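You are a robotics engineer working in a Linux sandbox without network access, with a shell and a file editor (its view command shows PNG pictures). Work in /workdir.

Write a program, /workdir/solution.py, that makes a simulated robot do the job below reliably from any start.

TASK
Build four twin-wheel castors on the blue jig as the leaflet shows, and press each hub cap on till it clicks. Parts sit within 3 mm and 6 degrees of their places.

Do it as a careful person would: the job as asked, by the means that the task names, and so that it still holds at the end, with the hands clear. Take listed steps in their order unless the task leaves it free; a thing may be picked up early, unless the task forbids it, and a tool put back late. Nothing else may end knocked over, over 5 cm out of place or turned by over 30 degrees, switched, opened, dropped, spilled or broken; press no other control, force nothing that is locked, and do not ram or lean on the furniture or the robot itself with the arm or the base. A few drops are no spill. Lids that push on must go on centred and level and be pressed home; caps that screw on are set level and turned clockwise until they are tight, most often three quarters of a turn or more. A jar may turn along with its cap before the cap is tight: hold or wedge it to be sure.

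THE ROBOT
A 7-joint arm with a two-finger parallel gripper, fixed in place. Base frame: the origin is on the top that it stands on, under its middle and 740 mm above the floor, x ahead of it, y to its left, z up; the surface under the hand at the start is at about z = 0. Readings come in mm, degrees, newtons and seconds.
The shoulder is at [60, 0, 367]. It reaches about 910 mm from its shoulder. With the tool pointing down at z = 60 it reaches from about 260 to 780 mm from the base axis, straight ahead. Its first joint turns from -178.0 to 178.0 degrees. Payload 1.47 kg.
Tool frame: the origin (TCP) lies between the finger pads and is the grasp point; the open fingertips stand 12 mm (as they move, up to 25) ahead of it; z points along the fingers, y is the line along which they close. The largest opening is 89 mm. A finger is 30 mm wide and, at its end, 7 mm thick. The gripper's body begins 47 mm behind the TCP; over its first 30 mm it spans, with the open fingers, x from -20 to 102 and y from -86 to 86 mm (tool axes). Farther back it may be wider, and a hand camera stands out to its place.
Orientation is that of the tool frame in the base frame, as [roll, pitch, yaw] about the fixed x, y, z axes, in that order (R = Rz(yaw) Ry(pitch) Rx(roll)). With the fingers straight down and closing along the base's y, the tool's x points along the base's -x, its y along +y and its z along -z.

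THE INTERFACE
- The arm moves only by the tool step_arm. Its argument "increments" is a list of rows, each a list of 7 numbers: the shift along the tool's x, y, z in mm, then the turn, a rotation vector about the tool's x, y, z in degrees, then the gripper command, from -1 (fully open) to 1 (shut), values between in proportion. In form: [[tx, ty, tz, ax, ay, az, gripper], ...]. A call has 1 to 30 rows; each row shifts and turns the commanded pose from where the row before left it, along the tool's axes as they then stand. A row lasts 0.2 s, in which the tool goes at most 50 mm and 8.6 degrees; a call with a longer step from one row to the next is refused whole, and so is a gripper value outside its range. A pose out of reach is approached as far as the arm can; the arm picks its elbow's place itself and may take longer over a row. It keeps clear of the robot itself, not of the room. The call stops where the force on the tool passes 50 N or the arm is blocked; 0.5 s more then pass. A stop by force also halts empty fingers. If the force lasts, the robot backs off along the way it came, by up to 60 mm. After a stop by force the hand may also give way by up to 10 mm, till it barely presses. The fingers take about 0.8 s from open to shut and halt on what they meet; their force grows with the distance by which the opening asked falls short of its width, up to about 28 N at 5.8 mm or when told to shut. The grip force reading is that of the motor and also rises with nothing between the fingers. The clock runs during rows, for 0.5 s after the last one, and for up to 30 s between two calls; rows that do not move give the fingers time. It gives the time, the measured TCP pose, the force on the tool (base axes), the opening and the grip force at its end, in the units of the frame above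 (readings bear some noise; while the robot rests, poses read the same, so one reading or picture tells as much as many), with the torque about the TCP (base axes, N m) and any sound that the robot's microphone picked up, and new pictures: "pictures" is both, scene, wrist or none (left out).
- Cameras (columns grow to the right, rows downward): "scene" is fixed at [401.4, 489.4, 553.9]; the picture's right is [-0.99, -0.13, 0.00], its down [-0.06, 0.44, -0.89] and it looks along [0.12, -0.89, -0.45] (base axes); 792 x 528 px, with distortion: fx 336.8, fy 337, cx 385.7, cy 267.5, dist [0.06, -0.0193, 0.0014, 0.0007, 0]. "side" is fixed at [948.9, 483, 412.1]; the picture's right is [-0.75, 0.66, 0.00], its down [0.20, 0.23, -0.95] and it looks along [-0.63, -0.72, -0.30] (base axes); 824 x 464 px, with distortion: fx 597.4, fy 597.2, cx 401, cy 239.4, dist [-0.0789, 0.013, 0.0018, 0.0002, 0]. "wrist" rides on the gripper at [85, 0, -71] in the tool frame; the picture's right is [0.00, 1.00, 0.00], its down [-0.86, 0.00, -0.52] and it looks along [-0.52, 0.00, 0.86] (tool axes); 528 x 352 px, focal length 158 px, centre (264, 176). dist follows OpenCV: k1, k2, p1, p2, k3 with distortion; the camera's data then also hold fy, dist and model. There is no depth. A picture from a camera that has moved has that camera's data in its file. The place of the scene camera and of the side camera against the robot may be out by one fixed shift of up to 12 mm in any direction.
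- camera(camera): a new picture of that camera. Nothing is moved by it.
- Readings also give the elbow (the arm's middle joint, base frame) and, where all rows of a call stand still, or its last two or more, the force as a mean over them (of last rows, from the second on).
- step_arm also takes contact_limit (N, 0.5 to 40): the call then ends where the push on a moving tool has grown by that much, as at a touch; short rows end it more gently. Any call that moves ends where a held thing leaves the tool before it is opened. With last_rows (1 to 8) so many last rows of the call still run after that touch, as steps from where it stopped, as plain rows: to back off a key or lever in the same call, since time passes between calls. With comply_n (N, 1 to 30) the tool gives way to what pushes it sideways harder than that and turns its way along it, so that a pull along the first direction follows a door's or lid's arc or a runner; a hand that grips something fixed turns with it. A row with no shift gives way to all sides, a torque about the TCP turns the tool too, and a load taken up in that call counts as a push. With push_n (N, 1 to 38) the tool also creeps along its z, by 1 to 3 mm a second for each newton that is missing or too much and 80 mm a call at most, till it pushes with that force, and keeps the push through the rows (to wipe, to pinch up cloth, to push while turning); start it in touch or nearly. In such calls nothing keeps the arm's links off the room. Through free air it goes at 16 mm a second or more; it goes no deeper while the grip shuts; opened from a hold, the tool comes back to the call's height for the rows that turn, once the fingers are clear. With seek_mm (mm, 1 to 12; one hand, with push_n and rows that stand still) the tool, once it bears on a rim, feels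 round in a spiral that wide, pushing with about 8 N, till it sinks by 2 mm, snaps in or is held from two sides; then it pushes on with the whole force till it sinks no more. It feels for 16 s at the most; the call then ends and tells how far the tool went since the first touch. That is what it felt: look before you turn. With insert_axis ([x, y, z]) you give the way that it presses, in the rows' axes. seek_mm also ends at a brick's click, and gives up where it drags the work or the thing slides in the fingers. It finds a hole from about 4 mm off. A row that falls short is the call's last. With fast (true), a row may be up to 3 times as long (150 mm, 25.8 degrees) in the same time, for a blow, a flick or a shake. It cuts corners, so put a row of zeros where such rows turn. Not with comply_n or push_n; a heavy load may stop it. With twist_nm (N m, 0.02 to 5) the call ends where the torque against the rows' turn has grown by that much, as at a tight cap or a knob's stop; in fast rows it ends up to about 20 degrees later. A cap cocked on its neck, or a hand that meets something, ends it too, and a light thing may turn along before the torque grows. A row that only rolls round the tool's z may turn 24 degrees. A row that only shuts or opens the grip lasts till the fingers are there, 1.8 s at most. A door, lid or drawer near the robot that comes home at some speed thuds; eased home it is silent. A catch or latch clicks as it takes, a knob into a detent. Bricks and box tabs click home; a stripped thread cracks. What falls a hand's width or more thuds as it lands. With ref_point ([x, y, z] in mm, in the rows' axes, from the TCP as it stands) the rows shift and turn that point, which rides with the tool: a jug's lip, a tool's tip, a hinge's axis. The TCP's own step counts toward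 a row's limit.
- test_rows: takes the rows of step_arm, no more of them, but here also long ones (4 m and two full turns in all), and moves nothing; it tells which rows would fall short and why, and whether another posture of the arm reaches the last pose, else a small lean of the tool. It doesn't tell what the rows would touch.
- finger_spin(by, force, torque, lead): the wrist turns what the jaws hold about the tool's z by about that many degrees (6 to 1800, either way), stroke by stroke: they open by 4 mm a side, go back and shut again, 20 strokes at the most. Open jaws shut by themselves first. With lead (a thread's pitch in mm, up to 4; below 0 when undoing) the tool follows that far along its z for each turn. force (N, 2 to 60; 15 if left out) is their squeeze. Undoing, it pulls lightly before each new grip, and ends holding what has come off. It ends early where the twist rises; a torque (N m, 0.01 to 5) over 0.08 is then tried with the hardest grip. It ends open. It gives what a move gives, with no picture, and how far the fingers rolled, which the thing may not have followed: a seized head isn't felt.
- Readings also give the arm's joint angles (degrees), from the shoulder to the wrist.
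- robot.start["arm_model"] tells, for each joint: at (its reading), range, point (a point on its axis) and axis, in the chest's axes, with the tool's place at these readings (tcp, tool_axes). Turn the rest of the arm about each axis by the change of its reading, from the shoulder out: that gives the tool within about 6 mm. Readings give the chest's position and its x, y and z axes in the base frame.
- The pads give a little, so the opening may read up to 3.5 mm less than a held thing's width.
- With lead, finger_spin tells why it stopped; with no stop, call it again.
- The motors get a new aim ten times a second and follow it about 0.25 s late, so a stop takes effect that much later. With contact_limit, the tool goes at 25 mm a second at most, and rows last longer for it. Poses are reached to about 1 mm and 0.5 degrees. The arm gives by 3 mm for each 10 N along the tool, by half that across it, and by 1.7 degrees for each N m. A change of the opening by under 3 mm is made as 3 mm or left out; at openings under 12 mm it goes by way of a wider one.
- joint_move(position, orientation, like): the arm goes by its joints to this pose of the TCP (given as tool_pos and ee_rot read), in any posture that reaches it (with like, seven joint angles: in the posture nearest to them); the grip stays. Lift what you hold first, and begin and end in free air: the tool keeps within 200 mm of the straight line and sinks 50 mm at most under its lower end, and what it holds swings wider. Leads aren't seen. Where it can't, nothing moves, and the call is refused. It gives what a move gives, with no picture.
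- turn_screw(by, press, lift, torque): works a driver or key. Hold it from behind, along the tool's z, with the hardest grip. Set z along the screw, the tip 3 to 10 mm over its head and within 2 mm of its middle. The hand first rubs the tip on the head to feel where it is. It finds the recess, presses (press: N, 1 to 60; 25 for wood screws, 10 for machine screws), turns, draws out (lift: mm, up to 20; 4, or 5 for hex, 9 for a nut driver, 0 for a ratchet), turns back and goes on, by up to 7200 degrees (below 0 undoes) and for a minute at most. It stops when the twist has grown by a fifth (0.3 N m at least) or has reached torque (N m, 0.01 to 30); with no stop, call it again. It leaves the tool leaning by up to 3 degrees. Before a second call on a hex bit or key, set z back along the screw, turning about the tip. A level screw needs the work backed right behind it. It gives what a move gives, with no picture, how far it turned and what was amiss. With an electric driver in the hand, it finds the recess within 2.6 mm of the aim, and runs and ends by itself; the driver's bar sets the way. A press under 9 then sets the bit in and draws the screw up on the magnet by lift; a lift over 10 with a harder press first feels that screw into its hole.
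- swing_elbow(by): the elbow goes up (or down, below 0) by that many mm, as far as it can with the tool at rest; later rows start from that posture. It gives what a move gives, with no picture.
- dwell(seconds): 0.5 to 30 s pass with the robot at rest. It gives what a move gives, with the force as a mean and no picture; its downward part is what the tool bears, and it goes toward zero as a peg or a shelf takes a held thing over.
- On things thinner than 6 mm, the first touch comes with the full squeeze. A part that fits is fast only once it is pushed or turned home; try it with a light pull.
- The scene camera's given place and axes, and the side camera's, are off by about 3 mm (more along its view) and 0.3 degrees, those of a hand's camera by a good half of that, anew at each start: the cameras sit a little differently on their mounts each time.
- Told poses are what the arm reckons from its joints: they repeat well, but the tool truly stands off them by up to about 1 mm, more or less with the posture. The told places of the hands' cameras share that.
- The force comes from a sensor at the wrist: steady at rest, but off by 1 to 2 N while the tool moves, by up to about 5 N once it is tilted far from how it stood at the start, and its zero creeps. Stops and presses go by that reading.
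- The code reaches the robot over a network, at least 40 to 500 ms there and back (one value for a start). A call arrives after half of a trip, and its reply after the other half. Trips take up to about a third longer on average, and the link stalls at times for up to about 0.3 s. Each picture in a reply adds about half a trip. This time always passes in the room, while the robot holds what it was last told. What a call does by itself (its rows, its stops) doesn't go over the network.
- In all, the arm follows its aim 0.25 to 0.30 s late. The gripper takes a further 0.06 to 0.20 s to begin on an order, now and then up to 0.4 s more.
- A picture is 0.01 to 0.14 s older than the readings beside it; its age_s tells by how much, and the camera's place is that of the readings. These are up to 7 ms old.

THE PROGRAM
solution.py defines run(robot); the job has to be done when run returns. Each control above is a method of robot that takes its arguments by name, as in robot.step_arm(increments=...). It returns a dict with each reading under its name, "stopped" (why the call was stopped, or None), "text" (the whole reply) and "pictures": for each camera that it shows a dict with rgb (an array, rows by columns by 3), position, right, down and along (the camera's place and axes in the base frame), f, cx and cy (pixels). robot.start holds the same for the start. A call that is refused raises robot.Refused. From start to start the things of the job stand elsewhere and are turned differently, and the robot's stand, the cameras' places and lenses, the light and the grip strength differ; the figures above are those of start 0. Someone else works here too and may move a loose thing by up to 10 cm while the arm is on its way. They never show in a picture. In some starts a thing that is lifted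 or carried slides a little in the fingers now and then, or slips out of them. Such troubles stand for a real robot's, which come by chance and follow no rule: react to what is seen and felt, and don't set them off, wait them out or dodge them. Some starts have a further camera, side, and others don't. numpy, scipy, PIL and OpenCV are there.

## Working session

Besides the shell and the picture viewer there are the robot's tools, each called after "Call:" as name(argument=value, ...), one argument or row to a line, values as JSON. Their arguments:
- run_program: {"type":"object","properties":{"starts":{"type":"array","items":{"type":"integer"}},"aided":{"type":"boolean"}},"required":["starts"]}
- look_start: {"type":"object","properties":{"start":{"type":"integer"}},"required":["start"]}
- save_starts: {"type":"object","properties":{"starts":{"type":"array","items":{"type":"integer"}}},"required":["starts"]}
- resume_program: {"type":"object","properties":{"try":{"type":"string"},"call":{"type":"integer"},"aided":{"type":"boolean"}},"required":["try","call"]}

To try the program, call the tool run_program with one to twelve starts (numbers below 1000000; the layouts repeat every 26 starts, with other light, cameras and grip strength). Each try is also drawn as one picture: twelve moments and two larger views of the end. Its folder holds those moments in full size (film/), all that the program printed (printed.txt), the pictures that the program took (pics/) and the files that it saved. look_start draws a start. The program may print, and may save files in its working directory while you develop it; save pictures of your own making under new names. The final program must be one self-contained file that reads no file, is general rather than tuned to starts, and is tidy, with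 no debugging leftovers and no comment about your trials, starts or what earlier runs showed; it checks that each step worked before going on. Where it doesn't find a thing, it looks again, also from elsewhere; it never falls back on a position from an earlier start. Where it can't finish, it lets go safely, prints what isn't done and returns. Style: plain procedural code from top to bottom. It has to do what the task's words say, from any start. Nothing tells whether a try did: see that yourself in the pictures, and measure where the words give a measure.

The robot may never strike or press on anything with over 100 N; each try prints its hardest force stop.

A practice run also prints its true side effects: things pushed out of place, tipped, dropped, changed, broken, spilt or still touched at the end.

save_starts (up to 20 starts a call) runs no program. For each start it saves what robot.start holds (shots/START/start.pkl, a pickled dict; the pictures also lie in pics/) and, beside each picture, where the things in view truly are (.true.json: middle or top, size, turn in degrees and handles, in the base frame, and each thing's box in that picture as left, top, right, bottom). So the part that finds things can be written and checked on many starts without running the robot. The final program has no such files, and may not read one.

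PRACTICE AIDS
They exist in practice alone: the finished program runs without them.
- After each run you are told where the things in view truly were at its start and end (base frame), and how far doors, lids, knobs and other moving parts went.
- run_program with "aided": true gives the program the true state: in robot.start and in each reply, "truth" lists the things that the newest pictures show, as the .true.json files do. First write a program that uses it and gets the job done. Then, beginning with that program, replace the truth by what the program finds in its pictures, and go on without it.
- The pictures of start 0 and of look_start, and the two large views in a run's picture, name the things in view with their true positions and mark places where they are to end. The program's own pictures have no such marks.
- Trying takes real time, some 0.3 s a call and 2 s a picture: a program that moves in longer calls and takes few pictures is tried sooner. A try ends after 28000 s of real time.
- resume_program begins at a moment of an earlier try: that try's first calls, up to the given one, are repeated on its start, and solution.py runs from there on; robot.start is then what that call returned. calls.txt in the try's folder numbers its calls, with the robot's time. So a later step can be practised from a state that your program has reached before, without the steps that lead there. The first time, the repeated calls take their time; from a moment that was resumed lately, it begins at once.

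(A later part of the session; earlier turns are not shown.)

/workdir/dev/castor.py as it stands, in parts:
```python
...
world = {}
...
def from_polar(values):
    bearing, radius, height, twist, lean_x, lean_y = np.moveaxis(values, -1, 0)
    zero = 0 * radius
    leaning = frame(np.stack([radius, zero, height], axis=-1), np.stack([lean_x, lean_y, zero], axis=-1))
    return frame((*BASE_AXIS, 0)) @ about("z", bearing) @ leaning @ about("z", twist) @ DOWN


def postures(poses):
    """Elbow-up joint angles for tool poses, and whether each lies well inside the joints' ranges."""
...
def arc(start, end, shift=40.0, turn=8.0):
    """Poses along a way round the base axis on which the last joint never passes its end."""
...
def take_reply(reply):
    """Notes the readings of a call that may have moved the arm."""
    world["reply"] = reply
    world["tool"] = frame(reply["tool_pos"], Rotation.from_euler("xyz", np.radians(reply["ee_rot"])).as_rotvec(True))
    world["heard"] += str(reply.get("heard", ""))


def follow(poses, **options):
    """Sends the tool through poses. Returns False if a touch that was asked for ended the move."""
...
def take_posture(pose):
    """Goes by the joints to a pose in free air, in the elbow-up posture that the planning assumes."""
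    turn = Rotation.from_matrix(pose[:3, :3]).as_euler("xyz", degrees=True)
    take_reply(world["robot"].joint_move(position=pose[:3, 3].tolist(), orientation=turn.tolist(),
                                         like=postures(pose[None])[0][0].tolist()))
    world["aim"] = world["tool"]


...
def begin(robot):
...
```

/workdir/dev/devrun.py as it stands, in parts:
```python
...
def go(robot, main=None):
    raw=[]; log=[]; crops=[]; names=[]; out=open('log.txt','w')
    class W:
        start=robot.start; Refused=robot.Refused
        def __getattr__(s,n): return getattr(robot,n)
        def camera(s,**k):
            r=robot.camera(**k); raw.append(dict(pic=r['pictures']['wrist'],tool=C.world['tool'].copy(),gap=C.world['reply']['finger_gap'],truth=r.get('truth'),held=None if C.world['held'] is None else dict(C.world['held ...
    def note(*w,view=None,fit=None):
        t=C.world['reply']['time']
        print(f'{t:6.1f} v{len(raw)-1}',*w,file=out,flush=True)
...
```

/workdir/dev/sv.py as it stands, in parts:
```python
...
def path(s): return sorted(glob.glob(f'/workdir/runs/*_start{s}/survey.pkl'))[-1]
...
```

```bash
cd /workdir/dev; cat p4_parts.py; cat p5_grasp.py
```

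```text
# ---------------------------------------------------------------- finding the parts

def floor_at(points):
    """Height of the table, the board or the jig under points."""
    offset = np.abs(within(world["bench"], points)[..., :2])
    return np.select([(offset < JIG_HALF).all(axis=-1), (offset < BOARD_HALF).all(axis=-1)], [JIG_TOP, BOARD_TOP], 0.0)


def settled(kind, pose):
    """The pose let down until the part touches what is under it."""
    points = carried(pose, skin(SHAPES[kind], 3))
    return raised(pose, np.max(floor_at(points) - points[:, 2]))


def middle_of(kind, pose):
    return carried(pose, MIDDLES[kind])[..., 0, :]


def solids_of(parts):
    return [solid for part in parts for solid in placed(SHAPES[part["kind"]], part["pose"])]


def blockers_round(spot, but=None):
    """What may hide a spot from the camera."""
    near = [part for part in world["loose"] + sum(world["stacks"], [])
            if part is not but and length(part["pose"][:3, 3] - spot) < 130]
    return STAND + furniture()[1:] + solids_of(near)


def sharpness(view, points):
    """How finely a view shows level things at points; 0 where it does not show them."""
    flat = points.reshape(-1, 3)
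    eye = view["pose"][:3, 3]
    seen = in_picture(view, project(view, flat), 8) & ~hidden_by(view["hand"] + STAND + furniture()[2:3], eye, flat)
    return (seen * 200 ** 2 * unit(eye - flat)[:, 2] ** 2 / length(eye - flat) ** 2).reshape(points.shape[:-1])


def best_views(views, spot, count=4):
    merits = np.array([sharpness(view, spot + 12 * circle(1, 1)).mean() for view in views])
    return [views[index] for index in np.argsort(-merits)[:count] if merits[index] > max(0.08, 0.25 * merits.max())]


def edge_map(views):
    """Spots on a level grid over the bench and the edge field that the views agree on there."""
    step = 1.5
    across, along = np.meshgrid(np.arange(-440, 260, step), np.arange(-570, 570, step))
    spots = carried(world["bench"], np.dstack([across, along, np.full_like(along, 14)]))
    total, weights = 0, 0.01
    for view in views:
        weight = cv2.erode(sharpness(view, spots[::4, ::4]), np.ones((3, 3)))
        weight = cv2.resize(weight, along.shape[::-1])[..., None]
        light = np.log(cv2.GaussianBlur(sample(view["image"], project(view, spots)), (0, 0), 0.7) + 15)
        total, weights = total + weight ** 2 * edge_field(light), weights + weight ** 2
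    return spots, (total / weights).astype(np.float32), step


def likely_spots(views):
    """For small discs, large discs and short rods: where the views seem to show one, the likeliest first."""
    spots, field, step = edge_map(views)
    x, y = np.meshgrid(*[np.arange(-40, 41) * step] * 2)
    radius, angle = np.hypot(x, y), np.arctan2(y, x)

    def response(mask, direction):
        kernels = (mask * np.cos(2 * direction), mask * np.sin(2 * direction))
        return sum(cv2.filter2D(field[..., index], -1, kernels[index] / mask.sum()) for index in (0, 1))

    def disc(inner, outer):
        sectors = [response((radius > inner) & (radius < outer) & (np.cos(2 * (angle - turn)) > 0.5), angle)
                   for turn in np.radians([0, 45, 90, 135])]
        return (np.min(sectors, axis=0) + np.mean(sectors, axis=0)) / 2

    def rod(turn):
        along, across = x * np.cos(turn) + y * np.sin(turn), y * np.cos(turn) - x * np.sin(turn)
        middle, *ends = (response((np.abs(along - shift) < half) & (np.abs(across) < wide), turn + np.pi / 2)
                         for shift, half, wide in ((0, 24, 7), (-51, 9, 24), (51, 9, 24)))
        return middle - 3 * np.maximum(np.max(ends, axis=0), 0)

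    found = {}
    rods = np.max([rod(turn) for turn in np.radians(np.arange(0, 180, 15))], axis=0)
    for name, score, least in (("small", disc(8, 14), 0.13), ("large", disc(19, 27), 0.2), ("rod", rods, 0.15)):
        peaks = (score == cv2.dilate(score, np.ones((21, 21)))) & (score > least)
        found[name] = spots[peaks][np.argsort(-score[peaks])]
    return found


def resting_poses(kind, spot, attitude):
    """Groups of poses in which a part may rest with its middle over a spot: upright, lying or overturned."""
    radius = SHAPES[kind][0]["half"][0]
    centred = frame(np.negative(MIDDLES[kind]))
    if attitude == "lying":
        turns = about("z", np.arange(0, 360, 10)) @ about("y", PIN_LYING if kind == "pin" else 90)
        return [np.array([settled(kind, frame(spot) @ turn @ centred) for turn in turns])]
    turns = about("z", np.arange(0, 360, 45 if kind == "body" else 360)) @ about("x", 180 * (attitude == "overturned"))
    ring = circle(radius + 4, 3)
    floors = floor_at(spot + ring * (radius + 4))
    groups = [frame((*spot[:2], floor + MIDDLES[kind][2])) @ turns @ centred for floor in np.unique(floors)]
    if len(groups) > 1 and kind != "pin":
        axis = np.cross(unit(floors @ ring), (0, 0, 1))
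        for tilt in (30, 42, 54) if kind == "cap" else (13, 20):
            groups.append(np.array([settled(kind, frame(spot, tilt * axis) @ turn @ centred) for turn in turns]))
    return groups


def is_flat(pose):
    return abs(pose[2, 2]) > 0.99999


def can_rest(kind, pose):
    """Whether a part would stay in a pose, neither sunk in what is under it nor hanging over it."""
    if not is_flat(pose):
        return abs(settled(kind, pose)[2, 3] - pose[2, 3]) < 3.5 and 7 < tilt_of(pose) < 173
    middle, ring = middle_of(kind, pose), circle(30, 3)
    underside = middle[2] - MIDDLES[kind][2]
    return all(abs(floor_at(middle + ring * radius).max() - underside) < 1
               for radius in (3, SHAPES[kind][0]["half"][0] - 3.5))


def refit(kind, pose, views, blockers):
    """A resting part's pose, fitted closely: a flat one stays flat on its floor."""
    if is_flat(pose):
        return refine(kind, pose, views, blockers, (4, 4, 0, 0, 0, 10 * (kind == "body")))
    return refine(kind, pose, views, blockers, (4, 4, 0.3, 0.3, 0.3, 10) if kind == "pin" else (4, 4, 2, 8, 8, 10))


def part_at(spot, kinds, attitudes, views):
    """The part that best explains what the views show at a spot, with a score and whether it is beyond doubt."""
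    views, blockers = best_views(views, spot), blockers_round(spot)
    fits = []
    for kind, attitude in itertools.product(kinds, attitudes):
        for poses in resting_poses(kind, spot, attitude):
            pose = refit(kind, best_match(kind, poses, views, blockers, level_shifts(8, 2))[1], views, blockers)
            if kind == "body":
                turned = pose @ about("z", np.arange(0, 360, 4))
                pose = refit(kind, best_match(kind, turned, views, blockers)[1], views, blockers)
            belief = (1 if is_flat(pose) else 0.93) * (1 if can_rest(kind, pose) else 0.6)
            belief *= 0.93 if attitude == "overturned" else 1
            fits.append((best_match(kind, [pose], views, blockers)[0] * belief, kind, pose))
    evidence, kind, pose = max(fits, key=lambda fit: fit[0])
    rival = max([fit[0] for fit in fits if fit[1] != kind], default=0)
    score = match(kind, pose, views, blockers)
    plain = is_flat(pose) and pose[2, 2] > 0 and score > 0.5 or kind == "wheel" and score > 0.6
    return {"kind": kind, "pose": pose, "score": score, "sure": plain and rival < 0.85 * evidence}


def is_free(spot):
    """Whether a spot is neither in a known part or the furniture nor in a pocket."""
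    solids = solids_of(world["loose"] + sum(world["stacks"], [])) + STAND + furniture()[2:3]
    pockets = carried(world["bench"], POCKETS)
    return distance_to(solids, spot[None])[0] > 5 and length((pockets - spot)[:, :2]).min() > 12


def lacking(kind):
    return len(POCKETS) * STEPS.count(kind) - sum(part["kind"] == kind for part in sum(world["stacks"], world["loose"]))


def is_wanted(part):
    return lacking(part["kind"]) > 0 and is_free(middle_of(part["kind"], part["pose"]))


def best_first(parts):
    return sorted(parts, key=lambda part: -part["score"])


def find_parts(views):
    """Notes the lacking parts that the views show clearly and returns those that they only hint at."""
    spots, doubts = likely_spots(views), []
    for shape, kinds, attitude in (("large", ("wheel", "body"), "upright"), ("small", ("cap", "pin"), "upright"),
                                   ("rod", ("pin", "wheel"), "lying")):
        if not any(lacking(kind) for kind in kinds):
            continue
        kinds = [kind for kind in kinds if lacking(kind) or attitude == "upright"]
        free = [spot for spot in spots[shape] if is_free(spot)][:14]
        for part in best_first([part_at(spot, kinds, [attitude], views) for spot in free]):
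            if part["sure"] and is_wanted(part):
                world["loose"].append(part)
            elif part["score"] > 0.2:
                doubts.append(part)
    return doubts


def inspected(doubt):
    """What lies at a doubtful part's place, judged from close views from three sides."""
    spot = middle_of(doubt["kind"], doubt["pose"])
    views = []
    for side in (-120, 0, 120):
        pose = viewpoint(spot, 170, side)
        if pose is not None:
            travel(pose)
            views.append(look())
    if doubt["kind"] == "pin" and not is_flat(doubt["pose"]):
        return part_at(spot, ["pin"], ["lying"], views)
    if doubt["kind"] in ("wheel", "body"):
        fits = [part_at(spot, ["wheel"], ["upright", "lying"], views), part_at(spot, ["body"], ["upright", "overturned"], views)]
        return best_first(fits)[0]
    part = part_at(spot, ["cap", "pin"], ["upright"], views)
    return part if part["kind"] == "pin" else part_at(spot, ["cap"], ["upright", "lying", "overturned"], views)


def take_stock(views):
    """Finds the loose parts anew, starting from views of the whole bench."""
    world["loose"], faint = [], []
    for doubt in best_first(find_parts(views)):
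        if len(faint) < 8 and is_wanted(doubt):
            part = inspected(doubt)
            (world["loose"] if part["score"] > 0.45 and is_wanted(part) else faint).append(part)
    for part in best_first(faint):
        if part["score"] > 0.3 and is_wanted(part):
            world["loose"].append(part)


# ---------------------------------------------------------------- planning how to take and place a part

def grips_for(kind):
    """Tool poses in a part's frame, closing across its bore; their pitches; how much of its side the pads hold."""
    width, heights, side = GRIPS[kind]
    height, pitch, offset, depth = grid(heights, range(-80, 81, 10), (0, -4, 4, -8, 8, -11, 11), np.arange(2, 8.1)).T
    tip = tip_depth(width)
    grips = frame(np.outer(height, (0, 0, 1))) @ DOWN @ about("y", pitch)
    grips = grips @ frame(np.column_stack([-offset, 0 * offset, depth - tip]))
    x, _, z = np.moveaxis(carried(np.linalg.inv(grips), grid([0], [0], np.arange(*side, 0.25))), -1, 0)
    hold = 0.25 * np.sum((np.abs(x) < 14.5) & (z < tip - 1.5), axis=1)
    return grips, pitch, np.minimum(hold, 16) - 0.1 * np.abs(offset) + 0.05 * height


def tips_over_floor(poses, width):
    """Least height of the fingertips' corners over what is under them."""
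    corners = grid((-FINGER_HALF_WIDTH, 0, FINGER_HALF_WIDTH), np.outer((-1, 1), (width / 2, width / 2 + 12)).ravel(),
                   [tip_depth(width)])
    corners = carried(poses, corners)
    return np.min(corners[..., 2] - floor_at(corners), axis=-1)


def way_out(pick):
    """Poses by which the hand leaves a pick, or comes to it: a short way straight up, then back along the fingers."""
    lifted = raised(pick, 10)
    return np.stack([pick, lifted, lifted @ frame((0, 0, -18)), lifted @ frame((0, 0, -36))])


def cost_of_way(poses, opening, solids):
    """For ways of a few poses each: a cost that grows with lean and tightness, infinite where one is blocked."""
    cost = np.full(poses.shape[1], np.inf)
    good = np.flatnonzero(reachable(poses[0]))
    if len(good):
        poses = poses[:, good]
        floors = furniture()[:2] + furniture()[4:]
        room = np.min([room_for_hand(step, opening, solids, 12) for step in poses], axis=0)
        clear = (room > 2.6) & reachable(poses[-1]) & (room_for_hand(poses[0], opening, floors, 5) > 2)
        twist, lean = polar(poses[0])[:, 3], 180 - tilt_of(poses[0])
        cost[good] = np.where(clear, 0.3 * lean + 0.005 * lean ** 2 + 40 / np.maximum(room, 1) + (twist / 70) ** 2, np.inf)
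    return cost


def plan_transfer(part, goal, rise, steepest):
    """The best grip (tool pose in the part's frame) and place pose that bring a part to a goal; None if none does.

    The hand comes down to the goal from a height of rise, leaning by no more than steepest.
    """
    kind, pose, width = part["kind"], part["pose"], GRIPS[part["kind"]][0]
    opening = width + CLEARANCE
    grips, pitch, hold = grips_for(kind)
    usable = (np.abs(pitch) <= steepest) & (hold >= 4.5) & (tips_over_floor(goal @ grips, width) > 2.4)
    grips, pitch, hold = grips[usable], pitch[usable], hold[usable]
    downhill = 0 if is_flat(pose) else heading(pose[2, :2])
    yaws = BODY_YAWS if kind == "body" else downhill + np.arange(0, 360, 15)
    picks = pose @ about("z", yaws)[:, None] @ grips
    possible = (tips_over_floor(picks, width) > 2.4) & (np.abs(picks[..., 2, 1]) < 0.2) & (picks[..., 2, 2] < -0.3)
    options = [(row, np.argmax(hold * choice)) for row in range(len(yaws)) for value in np.unique(pitch)
               for choice in [possible[row] & (pitch == value)] if choice.any()]
    if not options:
        return None
    rows, columns = np.transpose(options)
    things = STAND + furniture()[2:4] + solids_of(sum(world["stacks"], world["loose"]))
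    costs = cost_of_way(way_out(picks[rows, columns]), opening, things) + 40 / hold[columns]
    others = STAND + furniture()[2:4] + solids_of([other for other in sum(world["stacks"], world["loose"]) if other is not part])
    best, plan, placings = np.inf, None, {}
    for option in np.argsort(costs):
        row, column = rows[option], columns[option]
        if costs[option] + 3 >= best:
            break
        if column not in placings:
            places = goal @ about("z", yaws) @ grips[column]
            way = np.stack([raised(places, height) for height in np.linspace(0, rise, 4)])
            placings[column] = places, cost_of_way(way, opening, others + placed(SHAPES[kind], goal))
        places, place_costs = placings[column]
        choice = row if kind == "body" else place_costs.argmin()
        if costs[option] + place_costs[choice] < best:
            best = costs[option] + place_costs[choice]
            plan = {"part": part, "grip": about("z", yaws[row]) @ grips[column], "place": places[choice],
                    "goal": places[choice] @ np.linalg.inv(about("z", yaws[row]) @ grips[column]), "cost": best}
    return plan


def seat_of(place, level):
    """Pose of the part at a level of the stack on one of the jig's pockets."""
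    pocket = POCKETS[place]
    return world["bench"] @ frame((*pocket[:2], SEATS[level]), (0, 0, 0 if pocket[0] > 0 else 180))


def free_places(part):
    """A few level places in easy reach, roomy and not far from a part, where it can be set down."""
    spots = carried(world["bench"], grid(np.arange(-300, 101, 20), np.arange(-340, 341, 20), [0]))
    spots[:, 2] = floor_at(spots)
    level = np.ptp(floor_at(spots[:, None] + 45 * circle(20, 5)), axis=1) == 0
    solids = STAND + furniture()[2:] + solids_of([other for other in sum(world["stacks"], world["loose"]) if other is not part])
    room = np.minimum(distance_to(solids, spots + (0, 0, 12), 110.0), distance_to(solids, spots + (0, 0, 70), 110.0))
    radius = length(spots[:, :2] - BASE_AXIS)
    merit = np.where(level & (room > 45) & (radius > 260) & (radius < 620),
                     room - 0.1 * length(spots - part["pose"][:3, 3]) - 0.1 * np.abs(radius - 450), -np.inf)
    for _ in range(4):
        if merit.max() > -np.inf:
            spot = spots[merit.argmax()]
            merit[length(spots - spot) < 90] = -np.inf
            yield spot


def plan_staging(part):
    """A plan that sets an awkward part down upright where it is easy to take again; None if there is none."""
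    plans = []
    for spot in free_places(part):
        for yaw in (0, 120, 240) if part["kind"] == "body" else (0,):
            plans.append(plan_transfer(part, frame(spot, (0, 0, yaw)), 40, 70))
        if any(plans):
            return min(filter(None, plans), key=lambda plan: plan["cost"])
    return None
```

```bash
cd /workdir/dev; cat p6_work.py
```

```text
# ---------------------------------------------------------------- handling one part

def push():
    """The force on the tool beyond what it read in free air."""
    return np.array(world["reply"]["force"]) - world["rest_force"]


def check_neighbours(view, but):
    """Makes sure that the known parts which a view shows well are still in their places."""
    for part in sum(world["stacks"], world["loose"]):
        kind, pose = part["kind"], part["pose"]
        spot = middle_of(kind, pose)
        if part is but or part.get("covered") or sharpness(view, spot + 25 * circle(1, 1)).min() < 0.7:
            continue
        total, count = agreement(kind, pose, [view], blockers_round(spot, part), level_shifts(2, 1))
        note('neighbour', kind, count, round(total.max() / max(count, 1), 2)) if total.max() < 0.3 * count else 0  #D
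        if count > 30 and total.max() < 0.13 * count:
            raise RuntimeError(f"a {kind} is no longer where it was")


def track(part, view):
    """Brings a loose part's pose up to date from a close view. Tells whether the part is as it was."""
    kind, old = part["kind"], part["pose"]
    blockers = blockers_round(old[:3, 3], part)
    if is_flat(old):
        turns = old @ about("z", np.arange(-24, 25, 4) if kind == "body" else [0])
        pose = refit(kind, best_match(kind, turns, [view], blockers, level_shifts(6, 1.5))[1], [view], blockers)
    else:
        pose = refine(kind, old, [view], blockers, (1, 1, 0.2, 1, 1, 1.5))
    score, change = match(kind, pose, [view], blockers), np.linalg.inv(old) @ pose
    note('track', kind, round(score, 2), (pose - old)[:3, 3].round(1), turn_of(change).round(1), view=view, fit=(kind, pose))  #D
    if score < (0.5 if kind in ("wheel", "body") else 0.25 if is_flat(old) else 0.15):
        raise RuntimeError(f"the {kind} is no longer where it was")
    part["pose"] = pose
    return length(change[:3, 3]) < 3 and length(turn_of(change)) < 6


def pick(plan):
    """Takes the plan's part after a fresh look at it. Returns False, with the hand empty, if the plan is outdated."""
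    part, grip = plan["part"], plan["grip"]
    width = GRIPS[part["kind"]][0]
    set_opening(width + CLEARANCE)
    travel(way_out(part["pose"] @ grip)[-1])
    view = look()
    check_neighbours(view, part)
    if not track(part, view):
        return False
    way = way_out(part["pose"] @ grip)
    move(way[-1])
    if not (move(way[1], 10, contact_limit=8) and move(way[0], 3, contact_limit=5)):
        move(raised(world["aim"], 10))
        raise RuntimeError(f"the fingers met something on the way to the {part['kind']}")
    pose = np.linalg.inv(world["tool"]) @ part["pose"]
    pose[1, 3] -= middle_of(part["kind"], pose)[1]
    set_opening(0)
    note('grip', part['kind'], world['reply']['finger_gap'], world['reply']['finger_force'], push().round(1), (world['tool'] - way[0])[:3, 3].round(1))  #D
    if abs(world["reply"]["finger_gap"] - width) > 4:
        raise RuntimeError(f"the fingers did not close on the {part['kind']}")
    world["loose"] = [other for other in world["loose"] if other is not part]
    world["held"] = {"kind": part["kind"], "pose": pose}
    follow(np.concatenate([line(way[0], way[1], 5), line(way[1], way[-1], 12)]))
    return True


def measure_held(view):
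    """Brings the held part's pose in the hand up to date, in case it has slid or turned between the pads."""
    kind, tool = world["held"]["kind"], world["tool"]
    old = tool @ world["held"]["pose"]
    turns = 3 * (kind == "body")
    steady = refine(kind, old, [view], [], (0.7, 0.4, 0.2, 0.3, 1, turns), tool)
    pivot = tool @ frame((0, 0, tip_depth(world["reply"]["finger_gap"]) - 5))
    swung = pivot @ about("y", np.arange(-30, 31, 5)) @ np.linalg.inv(pivot) @ old
    shifts = grid(np.arange(-8, 8.1, 1), [0], np.arange(-4, 14.1, 1)) @ tool[:3, :3].T
    slid = best_match(kind, swung, [view], [], shifts)[1]
    slid = refine(kind, slid, [view], [], (2, 0.4, 2, 0.3, 5, turns), tool)
    scores = [match(kind, pose, [view], []) for pose in (steady, slid)]
    pose = slid if scores[1] > scores[0] + 0.08 else steady
    note('held', kind, np.round(scores, 2), *[((p - old)[:3, 3] @ tool[:3, :3]).round(1) for p in (steady, slid)], *[(turn_of(p @ np.linalg.inv(old)) @ tool[:3, :3]).round(1) for p in (steady, slid)], view=view, fit=(kind, pose))  #D
    if max(scores) < 0.2:
        raise RuntimeError(f"the {kind} is not seen in the hand")
    world["held"]["pose"] = np.linalg.inv(tool) @ pose


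def tool_for(goal):
    """The tool pose at which the held part is at a goal."""
    return goal @ np.linalg.inv(world["held"]["pose"])


def held_pose():
    return world["tool"] @ world["held"]["pose"]


def hover(goal, height):
    """Brings the held part to a height over its goal and looks how it sits in the hand. Returns the view."""
    travel(raised(tool_for(goal), height))
    view = look()
    measure_held(view)
    move(raised(tool_for(goal), height))
    world["rest_force"] = np.array(world["reply"]["force"])
    return view


def let_go(rise):
    """Opens the fingers and draws them up and away."""
    width = GRIPS[world["held"]["kind"]][0]
    world["held"] = None
    set_opening(width + CLEARANCE)
    follow(np.concatenate([line(world["aim"], raised(world["aim"], 12), 6),
                           line(raised(world["aim"], 12), raised(world["aim"], rise), 15)]))


def set_down(plan):
    """Stands the held part on the free place of a plan, and finds it there again."""
    kind, goal = world["held"]["kind"], plan["goal"]
    hover(goal, 40)
    move(raised(tool_for(goal), 5), 12)
    move(raised(tool_for(goal), -1), 1.5, contact_limit=3)
    let_go(45)
    part = {"kind": kind, "pose": goal}
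    world["loose"].append(part)
    part.update(inspected(part))
    if part["kind"] != kind or part["score"] < 0.3:
        raise RuntimeError(f"the {kind} did not stay where it was set down")


def seat_pin(goal):
    """Lowers the held pin's head into a pocket. The fit is close, so it feels for it with light taps."""
    view = hover(goal, 40)
    pocket = refine("pocket", goal, [view], placed(SHAPES["pin"], held_pose()), (1, 1, 0, 0, 0, 0))
    note('pocket', (pocket - goal)[:2, 3].round(2), round(match('pocket', pocket, [view], []), 2), view=view, fit=('pocket', pocket))  #D
    offsets = level_shifts(4, 0.1)
    chances = np.exp(-0.5 * (length(offsets) / 0.6) ** 2) + 0.03 * np.exp(-0.5 * (length(offsets) / 1.8) ** 2)
    for _ in range(16):
        gains = cv2.GaussianBlur(chances.reshape(2 * (int(np.sqrt(len(chances))),)), (0, 0), 4.5)
        aim = frame(offsets[gains.argmax()]) @ tool_for(pocket)
        move(raised(aim, 7), 12)
        world["rest_force"] = np.array(world["reply"]["force"]); rest_torque = np.array(world['reply']['wrist_torque'])
        e7 = (world['tool'] - raised(aim, 7))[:3, 3]  #D
        follow([*line(world["aim"], raised(aim, 2), 2.5), raised(aim, 2), raised(aim, 2)])
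        miss = (held_pose() - pocket)[:3, 3]
        note('tap', offsets[gains.argmax()].round(1), 'e7', e7.round(2), 'at', miss.round(2), 'F', push().round(1), 'T', (np.array(world['reply']['wrist_torque']) - rest_torque).round(3), 'r', (held_pose() - world['tool'])[:3, 3].round(1))  #D
        if push()[2] < 2:
            move(frame(miss * (1, 1, 0)) @ raised(tool_for(pocket), -0.5), 1.5, contact_limit=3)
            note('seated', (held_pose() - pocket)[:3, 3].round(2), push().round(1))  #D
            if (held_pose() - pocket)[2, 3] < 1.5:
                return pocket
        chances *= 0.03 + 1 / (1 + np.exp((0.62 - length(offsets - miss * (1, 1, 0))) / 0.08))
        move(raised(world["aim"], 5))
    raise RuntimeError("the pin did not go into its pocket")


def thread(goal):
    """Lowers the held wheel, body or cap over the pin until it rests at its goal, or for a cap, on the pin's tip."""
    kind, above = world["held"]["kind"], PIN_TOP + 8 - goal[2, 3]
    for offset in [(0, 0, 0), (0, 0, 0), *(2 * circle(1, 1)[::2])]:
        hover(frame(offset) @ goal, above)
        aim = frame(offset) @ tool_for(goal)
        move(raised(aim, max(above - 24, 0)), 1.5, contact_limit=6) and move(raised(aim, -0.5), 4, contact_limit=6)
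        note('thread', kind, (held_pose() - goal)[:3, 3].round(1), push().round(1), world['reply']['stopped'] is not None, world['heard'])  #D
        if (held_pose() - goal)[2, 3] < (4 if kind == "cap" else 2):
            return goal
        move(raised(aim, above), 5)
    raise RuntimeError(f"the {kind} did not go onto the pin")


def press(cap):
    """Presses a cap home with the shut fingertips, harder step by step, until it clicks."""
    top = cap["pose"][:3, 3] + (0, 0, 12)
    twist, pitch = grid(range(-150, 151, 30), (0, -10, 10, -20, 20)).T
    poses = frame(top) @ about("z", heading(top[:2] - BASE_AXIS) + twist) @ DOWN @ about("y", pitch)
    poses = poses @ frame(np.column_stack([np.sign(pitch) * (FINGER_HALF_WIDTH - 1.5), 0 * pitch, 0 * pitch - tip_depth(0)]))
    costs = cost_of_way(np.stack([raised(poses, 8), raised(poses, 25)]), 0, STAND + furniture()[2:4])
    pose = poses[np.argmin(costs + 3 * (pitch != 0) + 0.02 * np.abs(twist - polar(world["aim"])[3]))]
    set_opening(0)
    travel(raised(pose, 20))
    move(raised(pose, -6), 1.5, contact_limit=4)
    note('touch', (world['tool'] - pose)[:3, 3].round(1), push().round(1), 'lean', round(180 - tilt_of(pose)))  #D
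    while "snap" not in world["heard"] and push()[2] < 42 and world["aim"][2, 3] > pose[2, 3] - 25:
        drift = (pose - world["tool"])[:3, 3] * (0.5, 0.5, 0)
        follow([frame(drift + (0, 0, -1.5)) @ world["aim"]])
        note('press', (world['tool'] - pose)[:3, 3].round(1), (world['aim'] - pose)[:3, 3].round(1), push().round(1), world['heard'])  #D
    move(raised(pose, 45), 8)
    return "snap" in world["heard"]


# ---------------------------------------------------------------- the job

def check_on_stack(part, view):
    """Whether a view shows a part sitting properly at its place on the jig; notes the pose that it has."""
    kind, seat = part["kind"], part["pose"]
    blockers = blockers_round(seat[:3, 3], part)
    turns = seat @ about("z", np.arange(-20, 21, 4) if kind == "body" else [0])
    pose = best_match(kind, turns, [view], blockers)[1]
    pose = refine(kind, pose, [view], blockers, (1, 1, 0.5, 1.5, 1.5, 10 * (kind == "body")))
    score = match(kind, pose, [view], blockers)
    note('check', kind, round(score, 2), (pose - seat)[:3, 3].round(1), turn_of(np.linalg.inv(seat) @ pose).round(1), view=view, fit=(kind, pose))  #D
    return score > 0.25


def add_part(place):
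    """Brings the next part of the leaflet onto one stack, or sets an awkward one down where it is easier to take."""
    stack = world["stacks"][place]
    kind, seat = STEPS[len(stack)], seat_of(place, len(stack))
    if stack:
        seat[:2, 3] = stack[0]["pose"][:2, 3]
    rise = 40 if kind == "pin" else PIN_TOP + 8 - seat[2, 3]
    parts = sorted((part for part in world["loose"] if part["kind"] == kind), key=lambda part: length((part["pose"] - seat)[:3, 3]))
    if not parts:
        raise RuntimeError(f"no {kind} was found")
    for part in parts:
        plan = plan_transfer(part, seat, rise, 30) if tilt_of(part["pose"]) < 25 else None
        if plan is not None:
            note('PLAN', place, kind, part['pose'][:3, 3].round(), 'cost', round(plan['cost'], 1), polar(part['pose'] @ plan['grip'])[3:].round(), polar(plan['place'])[3:].round())  #D
            if pick(plan):
                world["heard"] = ""
                pose = seat_pin(plan["goal"]) if kind == "pin" else thread(plan["goal"])
                let_go(max(rise, 45))
                if stack:
                    stack[-1]["covered"] = True
                stack.append({"kind": kind, "pose": pose})
                if not check_on_stack(stack[-1], look()):
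                    stack.pop()
                    raise RuntimeError(f"the {kind} is not on its place")
                if kind == "cap" and not press(stack[-1]):
                    raise RuntimeError("the cap did not click")
            return
    for part in parts:
        plan = plan_staging(part)
        if plan is not None:
            note('STAGE', kind, part['pose'][:3, 3].round(), 'cost', round(plan['cost'], 1), polar(part['pose'] @ plan['grip'])[3:].round(), plan['goal'][:3, 3].round(), polar(plan['place'])[3:].round())  #D
            if pick(plan):
                set_down(plan)
            return
    raise RuntimeError(f"no {kind} can be reached")


def run(robot):
    begin(robot)
    take_stock(find_jig() + survey_views())
    while min(map(len, world["stacks"])) < len(STEPS):
        add_part(int(np.argmin([len(stack) for stack in world["stacks"]])))
    move(raised(world["aim"], 60))


def note(*words, **extra): print(*words)  #D
```

```bash
cd /workdir/dev && ./mk.sh && cat mk.sh && cat show.py tile.py geo.py
```

```text
#!/bin/sh
cd /workdir/dev; cat p[0-9]_*.py > castor.py
from castor import *
import tile
def crop(view,spot,items=(),half=45,size=200,blockers=[],draw=True):
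    c=project(view,np.asarray(spot,float)[None])[0]; d=within(view['pose'],np.asarray(spot,float)[None])[0,2]
    r=half*view['focal'][0]/d; k=size/(2*r)
    M=np.array([[k,0,size/2-k*c[0]],[0,k,size/2-k*c[1]]])
    im=cv2.warpAffine(view['image'],M,(size,size),flags=cv2.INTER_CUBIC).clip(0,255).astype(np.uint8)
    if draw:
        for kind,pose in items:
            _,px,_=expected_edges(kind,pose,view,blockers)
            for q in (px-c)*k+size/2: cv2.circle(im,(int(round(q[0])),int(round(q[1]))),0 if size<260 else 1,(0,255,0),-1)
    return im
import sys,pickle,numpy as np,cv2
def tile(ims,names,cols,scale=1.0,out='/tmp/a.png'):
    ims=[cv2.resize(np.ascontiguousarray(i),None,fx=scale,fy=scale,interpolation=cv2.INTER_CUBIC) for i in ims]
    h=max(i.shape[0] for i in ims);w=max(i.shape[1] for i in ims)
    o=np.zeros((h*((len(ims)+cols-1)//cols),w*cols,3),np.uint8)
    for k,(i,n) in enumerate(zip(ims,names)):
        cv2.putText(i,str(n),(4,14),0,.5,(255,255,0),1); o[k//cols*h:k//cols*h+i.shape[0],k%cols*w:k%cols*w+i.shape[1]]=i
    cv2.imwrite(out,o[...,::-1])
if __name__=='__main__':
    s=pickle.load(open(sys.argv[1],'rb')); ns=sys.argv[4:] or list(s)
    tile([s[n]['rgb'] for n in ns],ns,int(sys.argv[2]),float(sys.argv[3]))
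import numpy as np, cv2, pickle, json
def load(i): return pickle.load(open(f'/workdir/shots/{i}/start.pkl','rb'))
def truth(i):
    out={}
    for c in ('scene','side','wrist'):
        for t in json.load(open(f'/workdir/shots/{i}/pics/000_{c}.true.json'))['things']:
            out[(t['name'],tuple(t['centre']))]=t
    return list(out.values())
def axes(p):
    A=np.array([p['right'],p['down'],p['along']],float)
    u,s,vt=np.linalg.svd(A); return u@vt
def proj(p,X):
    X=np.asarray(X,float)
    c=(X-np.asarray(p['position']))@axes(p).T
    z=np.maximum(c[...,2],1e-3)
    x,y=c[...,0]/z,c[...,1]/z
    if 'dist' in p:
        k1,k2,p1,p2,k3=p['dist']; r=x*x+y*y; g=1+k1*r+k2*r*r+k3*r**3
        x,y=x*g+2*p1*x*y+p2*(r+2*x*x),y*g+p1*(r+2*y*y)+2*p2*x*y
    return np.stack([p['f']*x+p['cx'],p.get('fy',p['f'])*y+p['cy']],-1)
def ray(p,uv):
    uv=np.asarray(uv,float).reshape(-1,1,2)
    K=np.array([[p['f'],0,p['cx']],[0,p.get('fy',p['f']),p['cy']],[0,0,1]])
    n=cv2.undistortPoints(uv,K,np.asarray(p.get('dist',np.zeros(5)),float)).reshape(-1,2)
    d=np.c_[n,np.ones(len(n))]@axes(p); return d/np.linalg.norm(d,axis=1,keepdims=True)
def hit(p,uv,z):
    d=ray(p,uv); o=np.asarray(p['position']); return o+d*((z-o[2])/d[:,2])[:,None]
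def ortho(p,x0,x1,y0,y1,z,s=1.0):
    xs=np.arange(x0,x1,1/s); ys=np.arange(y1,y0,-1/s)
    X,Y=np.meshgrid(xs,ys); uv=proj(p,np.stack([X,Y,np.full_like(X,z)],-1)).astype(np.float32)
    return cv2.remap(p['rgb'],uv[...,0],uv[...,1],cv2.INTER_CUBIC)
def grid(im,x0,x1,y0,y1,s,step=50):
    im=im.copy()
    for x in range(int(np.ceil(x0/step)*step),int(x1),step):
        u=int(round((x-x0)*s)); im[:,u]=(im[:,u]*0.6+np.array([0,255,0])*0.4); cv2.putText(im,str(x),(u+2,12),0,0.4,(255,255,0),1)
    for y in range(int(np.ceil(y0/step)*step)+0,int(y1),step):
        v=min(int(round((y1-y)*s)),im.shape[0]-1); im[v]=(im[v]*0.6+np.array([0,255,0])*0.4); cv2.putText(im,str(y),(2,v-2),0,0.4,(255,255,0),1)
    return im
def save(n,im): cv2.imwrite(n,np.ascontiguousarray(im[...,::-1]))
```

Call:
run_program(
  starts=[22],
)

```text
start 22: the program ran to its end; ended at 38 s after 25 calls; force stops 0; side effects: none; picture: runs/014_start22/film.png
truly, at the start (base frame, mm): axle pin middle [148.0, 521.0, 39.0], turned -47.0 degrees; orange wheel middle [131.0, 364.0, 14.0], turned -98.0 degrees; orange wheel middle [265.0, 325.0, 17.0], turned -90.0 degrees; castor body middle [345.0, 305.0, 18.0], turned 86.0 degrees; axle pin middle [185.0, -155.0, 39.0], turned -90.0 degrees; orange wheel middle [185.0, 15.0, 17.0], turned -90.0 degrees; orange wheel middle [265.0, 15.0, 17.0], turned -90.0 degrees; castor body middle [362.0, 14.0, 18.0], turned -90.0 degrees; axle pin middle [265.0, 469.0, 39.0], turned -75.0 degrees; orange wheel middle [167.0, 451.0, 17.0], turned -32.0 degrees; orange wheel middle [265.0, 407.0, 17.0], turned -90.0 degrees; castor body middle [353.0, 444.0, 18.0], turned -92.0 degrees; axle pin middle [286.0, -121.0, 39.0], turned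 -176.0 degrees; orange wheel middle [185.0, -67.0, 17.0], turned -90.0 degrees; orange wheel middle [265.0, -67.0, 17.0], turned -90.0 degrees; castor body middle [362.0, -74.0, 18.0], turned -90.0 degrees
truly, at the end (base frame, mm): axle pin middle [148.0, 521.0, 39.0], turned -47.0 degrees; orange wheel middle [131.0, 364.0, 14.0], turned -98.0 degrees; orange wheel middle [265.0, 325.0, 17.0], turned -90.0 degrees; castor body middle [345.0, 305.0, 18.0], turned 86.0 degrees; axle pin middle [185.0, -155.0, 39.0], turned -90.0 degrees; orange wheel middle [185.0, 15.0, 17.0], turned -90.0 degrees; orange wheel middle [265.0, 15.0, 17.0], turned -90.0 degrees; castor body middle [362.0, 14.0, 18.0], turned -90.0 degrees; axle pin middle [265.0, 469.0, 39.0], turned -75.0 degrees; orange wheel middle [167.0, 451.0, 17.0], turned -32.0 degrees; orange wheel middle [265.0, 407.0, 17.0], turned -90.0 degrees; castor body middle [353.0, 444.0, 18.0], turned -92.0 degrees; axle pin middle [286.0, -121.0, 39.0], turned -176.0 degrees; orange wheel middle [185.0, -67.0, 17.0], turned -90.0 degrees; orange wheel middle [265.0, -67.0, 17.0], turned -90.0 degrees; castor body middle [362.0, -74.0, 18.0], turned -90.0 degrees
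                        ~~~~~~~~~~~~^^
  File "/workdir/dev/castor.py", line 704, in survey_views
    travel(pose)
    ~~~~~~^^^^^^
  File "/workdir/dev/castor.py", line 421, in travel
    follow(np.concatenate([[*leg, leg[-1]] for leg in legs]))
    ~~~~~~^^^^^^^^^^^^^^^^^^^^^^^^^^^^^^^^^^^^^^^^^^^^^^^^^^^
  File "/workdir/dev/castor.py", line 390, in follow
    raise RuntimeError(f"the arm stopped early ({stopped or 'short of its aim'})")
RuntimeError: the arm stopped early (short of its aim)

stacks [0, 0, 0, 0] cpu 2 views 11
```

```bash
cd /workdir/runs/014_start22; ls; tail -n 6 calls.txt | cut -c1-1500; cat log.txt | head -30
```

```text
calls.txt
dev.pkl
film
film.png
log.txt
pics
printed.txt
solution.py
20 30.9 s camera
21 33.2 s step_arm
22 33.4 s camera
23 36.2 s step_arm
24 36.5 s camera
25 37.9 s step_arm
Traceback (most recent call last):
  File "/workdir/dev/devrun.py", line 28, in go
    try: (main or C.run)(W())
         ~~~~~~~~~~~~~~~^^^^^
  File "/workdir/dev/castor.py", line 1283, in run
    take_stock(find_jig() + survey_views())
                            ~~~~~~~~~~~~^^
  File "/workdir/dev/castor.py", line 704, in survey_views
    travel(pose)
    ~~~~~~^^^^^^
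  File "/workdir/dev/castor.py", line 421, in travel
    follow(np.concatenate([[*leg, leg[-1]] for leg in legs]))
    ~~~~~~^^^^^^^^^^^^^^^^^^^^^^^^^^^^^^^^^^^^^^^^^^^^^^^^^^^
  File "/workdir/dev/castor.py", line 390, in follow
    raise RuntimeError(f"the arm stopped early ({stopped or 'short of its aim'})")
RuntimeError: the arm stopped early (short of its aim)
```

```bash
cd /workdir/dev && python - <<'E'
s=open('devrun.py').read()
s=s.replace("""        def camera(s,**k):""","""        def step_arm(s,**k):
            try: r=robot.step_arm(**k)
            except Exception as e:
                print('REFUSED',e,file=rep,flush=True); raise
            print(f"{r['time']:6.1f} rows",len(k['increments']),{a:b for a,b in k.items() if a!='increments'},'pos',r['tool_pos'],'F',r['force'],'gap',r['finger_gap'],'J',r['joint angles'],'stop',r['stopped'],{a:b for a,b in r.items() if a not in known},file=rep,flush=True); return r
        def camera(s,**k):""")
s=s.replace("out=open('log.txt','w')","out=open('log.txt','w'); rep=open('replies.txt','w'); known=set(robot.start)|{'stopped','text','pictures'}")
open('devrun.py','w').write(s)
E
cat /workdir/runs/014_start22/calls.txt | head -30
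```

```text
1 1.1 s step_arm
2 6.1 s joint_move
3 8.6 s step_arm
4 8.8 s camera
5 10.8 s step_arm
6 10.9 s camera
7 14.3 s step_arm
8 14.4 s camera
9 18.7 s step_arm
10 18.9 s camera
11 21.6 s step_arm
12 21.7 s camera
13 24.0 s step_arm
14 24.2 s camera
15 26.3 s step_arm
16 26.4 s camera
17 28.5 s step_arm
18 28.6 s camera
19 30.7 s step_arm
20 30.9 s camera
21 33.2 s step_arm
22 33.4 s camera
23 36.2 s step_arm
24 36.5 s camera
25 37.9 s step_arm
```

Call:
run_program(
  starts=[22],
)

```text
start 22: the program ran to its end; ended at 38 s after 25 calls; force stops 0; side effects: none; picture: runs/015_start22/film.png
truly, at the start (base frame, mm): axle pin middle [148.0, 521.0, 39.0], turned -47.0 degrees; orange wheel middle [131.0, 364.0, 14.0], turned -98.0 degrees; orange wheel middle [265.0, 325.0, 17.0], turned -90.0 degrees; castor body middle [345.0, 305.0, 18.0], turned 86.0 degrees; axle pin middle [185.0, -155.0, 39.0], turned -90.0 degrees; orange wheel middle [185.0, 15.0, 17.0], turned -90.0 degrees; orange wheel middle [265.0, 15.0, 17.0], turned -90.0 degrees; castor body middle [362.0, 14.0, 18.0], turned -90.0 degrees; axle pin middle [265.0, 469.0, 39.0], turned -75.0 degrees; orange wheel middle [167.0, 451.0, 17.0], turned -32.0 degrees; orange wheel middle [265.0, 407.0, 17.0], turned -90.0 degrees; castor body middle [353.0, 444.0, 18.0], turned -92.0 degrees; axle pin middle [286.0, -121.0, 39.0], turned -176.0 degrees; orange wheel middle [185.0, -67.0, 17.0], turned -90.0 degrees; orange wheel middle [265.0, -67.0, 17.0], turned -90.0 degrees; castor body middle [362.0, -74.0, 18.0], turned -90.0 degrees
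truly, at the end (base frame, mm): axle pin middle [148.0, 521.0, 39.0], turned -47.0 degrees; orange wheel middle [131.0, 364.0, 14.0], turned -98.0 degrees; orange wheel middle [265.0, 325.0, 17.0], turned -90.0 degrees; castor body middle [345.0, 305.0, 18.0], turned 86.0 degrees; axle pin middle [185.0, -155.0, 39.0], turned -90.0 degrees; orange wheel middle [185.0, 15.0, 17.0], turned -90.0 degrees; orange wheel middle [265.0, 15.0, 17.0], turned -90.0 degrees; castor body middle [362.0, 14.0, 18.0], turned -90.0 degrees; axle pin middle [265.0, 469.0, 39.0], turned -75.0 degrees; orange wheel middle [167.0, 451.0, 17.0], turned -32.0 degrees; orange wheel middle [265.0, 407.0, 17.0], turned -90.0 degrees; castor body middle [353.0, 444.0, 18.0], turned -92.0 degrees; axle pin middle [286.0, -121.0, 39.0], turned -176.0 degrees; orange wheel middle [185.0, -67.0, 17.0], turned -90.0 degrees; orange wheel middle [265.0, -67.0, 17.0], turned -90.0 degrees; castor body middle [362.0, -74.0, 18.0], turned -90.0 degrees
                        ~~~~~~~~~~~~^^
  File "/workdir/dev/castor.py", line 704, in survey_views
    travel(pose)
    ~~~~~~^^^^^^
  File "/workdir/dev/castor.py", line 421, in travel
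    follow(np.concatenate([[*leg, leg[-1]] for leg in legs]))
    ~~~~~~^^^^^^^^^^^^^^^^^^^^^^^^^^^^^^^^^^^^^^^^^^^^^^^^^^^
  File "/workdir/dev/castor.py", line 390, in follow
    raise RuntimeError(f"the arm stopped early ({stopped or 'short of its aim'})")
RuntimeError: the arm stopped early (short of its aim)

stacks [0, 0, 0, 0] cpu 2 views 11
```

```bash
cd /workdir/runs/015_start22; cat replies.txt | cut -c1-900
```

```text
   1.1 rows 2 {} pos [479.8, -2.9, 360.2] F [0.2, -0.1, 0.0] gap 88.9 J [-93.8, 43.3, 112.7, 120.1, -39.7, 82.2, -147.4] stop None {"joints allow a turn about the tool's z of": [350.0, -40.0]}
   8.6 rows 9 {} pos [215.9, 197.7, 174.8] F [0.2, -0.2, 0.2] gap 88.9 J [34.9, -33.5, 34.2, 173.9, 5.5, 33.6, 80.9] stop None {"joints allow a turn about the tool's z of": [50.0, -300.0]}
  10.8 rows 6 {} pos [252.5, 170.8, 185.9] F [0.3, 0.0, 0.0] gap 88.9 J [37.0, -29.2, 5.5, 169.9, 4.5, 38.9, 29.3] stop None {"joints allow a turn about the tool's z of": [170.0, -250.0]}
  14.3 rows 13 {} pos [284.8, 112.2, 174.4] F [0.0, 0.0, 0.0] gap 88.9 J [46.6, -34.9, -39.0, 173.9, -11.3, 34.0, -77.1] stop None {"joints allow a turn about the tool's z of": [290.0, -130.0]}
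  18.7 rows 14 {} pos [67.5, -249.8, 148.7] F [0.0, 0.0, -0.1] gap 88.9 J [-38.4, -37.6, -72.8, 166.4, -36.1, 41.0, -90.6] stop None {"joints allow a turn about the tool's z of": [310.0, -100.0]}
  21.6 rows 9 {} pos [146.8, -169.1, 149.2] F [0.2, -0.3, 0.1] gap 88.9 J [-20.8, -45.0, -65.3, 171.3, -40.3, 54.8, -116.4] stop None {"joints allow a turn about the tool's z of": [350.0, -70.0]}
  24.0 rows 7 {} pos [329.8, -293.6, 149.4] F [0.1, 0.1, 0.1] gap 88.9 J [58.9, -31.8, -111.3, 133.4, -25.3, 48.1, -113.9] stop None {"joints allow a turn about the tool's z of": [320.0, -80.0]}
  26.3 rows 6 {} pos [355.8, -131.4, 148.3] F [0.1, -0.1, -0.1] gap 88.9 J [59.7, -28.5, -93.3, 148.4, -26.7, 44.9, -115.5] stop None {"joints allow a turn about the tool's z of": [320.0, -80.0]}
  28.6 rows 6 {} pos [385.4, 46.3, 148.7] F [0.2, -0.1, -0.1] gap 88.9 J [93.4, -29.2, -94.8, 147.3, -27.0, 45.4, -115.0] stop None {"joints allow a turn about the tool's z of": [320.0, -80.0]}
  30.9 rows 6 {} pos [399.4, 228.3, 148.1] F [0.2, -0.1, 0.1] gap 88.9 J [140.3, -37.3, -110.3, 130.7, -31.1, 50.9, -109.6] stop None {"joints allow a turn about the tool's z of": [310.0, -80.0]}
  33.3 rows 7 {} pos [215.9, 108.8, 147.8] F [0.3, 0.2, -0.2] gap 88.9 J [76.7, -45.0, -65.5, 171.5, -40.7, 54.3, -116.6] stop None {"joints allow a turn about the tool's z of": [350.0, -70.0]}
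  36.3 rows 10 {} pos [401.5, 404.8, 148.7] F [0.0, -0.1, 0.1] gap 88.9 J [175.5, -53.9, -117.8, 101.4, -38.2, 63.9, -105.2] stop None {"joints allow a turn about the tool's z of": [280.0, -80.0]}
  37.8 rows 6 {} pos [402.2, 442.5, 148.3] F [0.0, 0.2, -0.2] gap 88.9 J [175.4, -84.5, -92.1, 90.4, -69.7, 88.5, -92.9] stop None {'out of reach, approached as far as the arm can': 'row 2 (row 2: joint 1 at its end (1 is at the shoulder); short by 30.0 mm and 2.0 degrees)', "joints allow a turn about the tool's z of": [260.0, -80.0]}
```

```bash
cd /workdir && cp solution.py dev/wrapper.py && cat > solution.py <<'E'
import sys
sys.path.insert(0,'/workdir/dev')
import devrun, numpy as np
from castor import *
def main(robot):
    begin(robot)
    print(world['arm']['range'].tolist())
    take_posture(from_polar(np.array([40, 380, 360, 0, 0, 0])))
    def rep(t): print(t, world['reply']['time'], world['reply']['joint angles'], world['reply']['elbow'], (world['tool']-world['aim'])[:3,3].round(1))
    for v in [(40,200,180,0,0,0),(-70,200,180,0,0,0),(0,330,180,60,0,0),(60,330,180,-60,0,0),(-40,550,180,-60,0,0),(30,250,180,90,0,0),(30,600,180,90,0,0)]:
        p=from_polar(np.array(v,float)); follow(arc(world['aim'],p)); rep('moved')
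        r=robot.swing_elbow(by=200); take_reply(r); rep('swung'); print({k:v for k,v in r.items() if k not in robot.start and k not in('text',)}, postures(p[None])[0].round())
def run(robot): devrun.go(robot,main)
E
```

```text
(no output)
```

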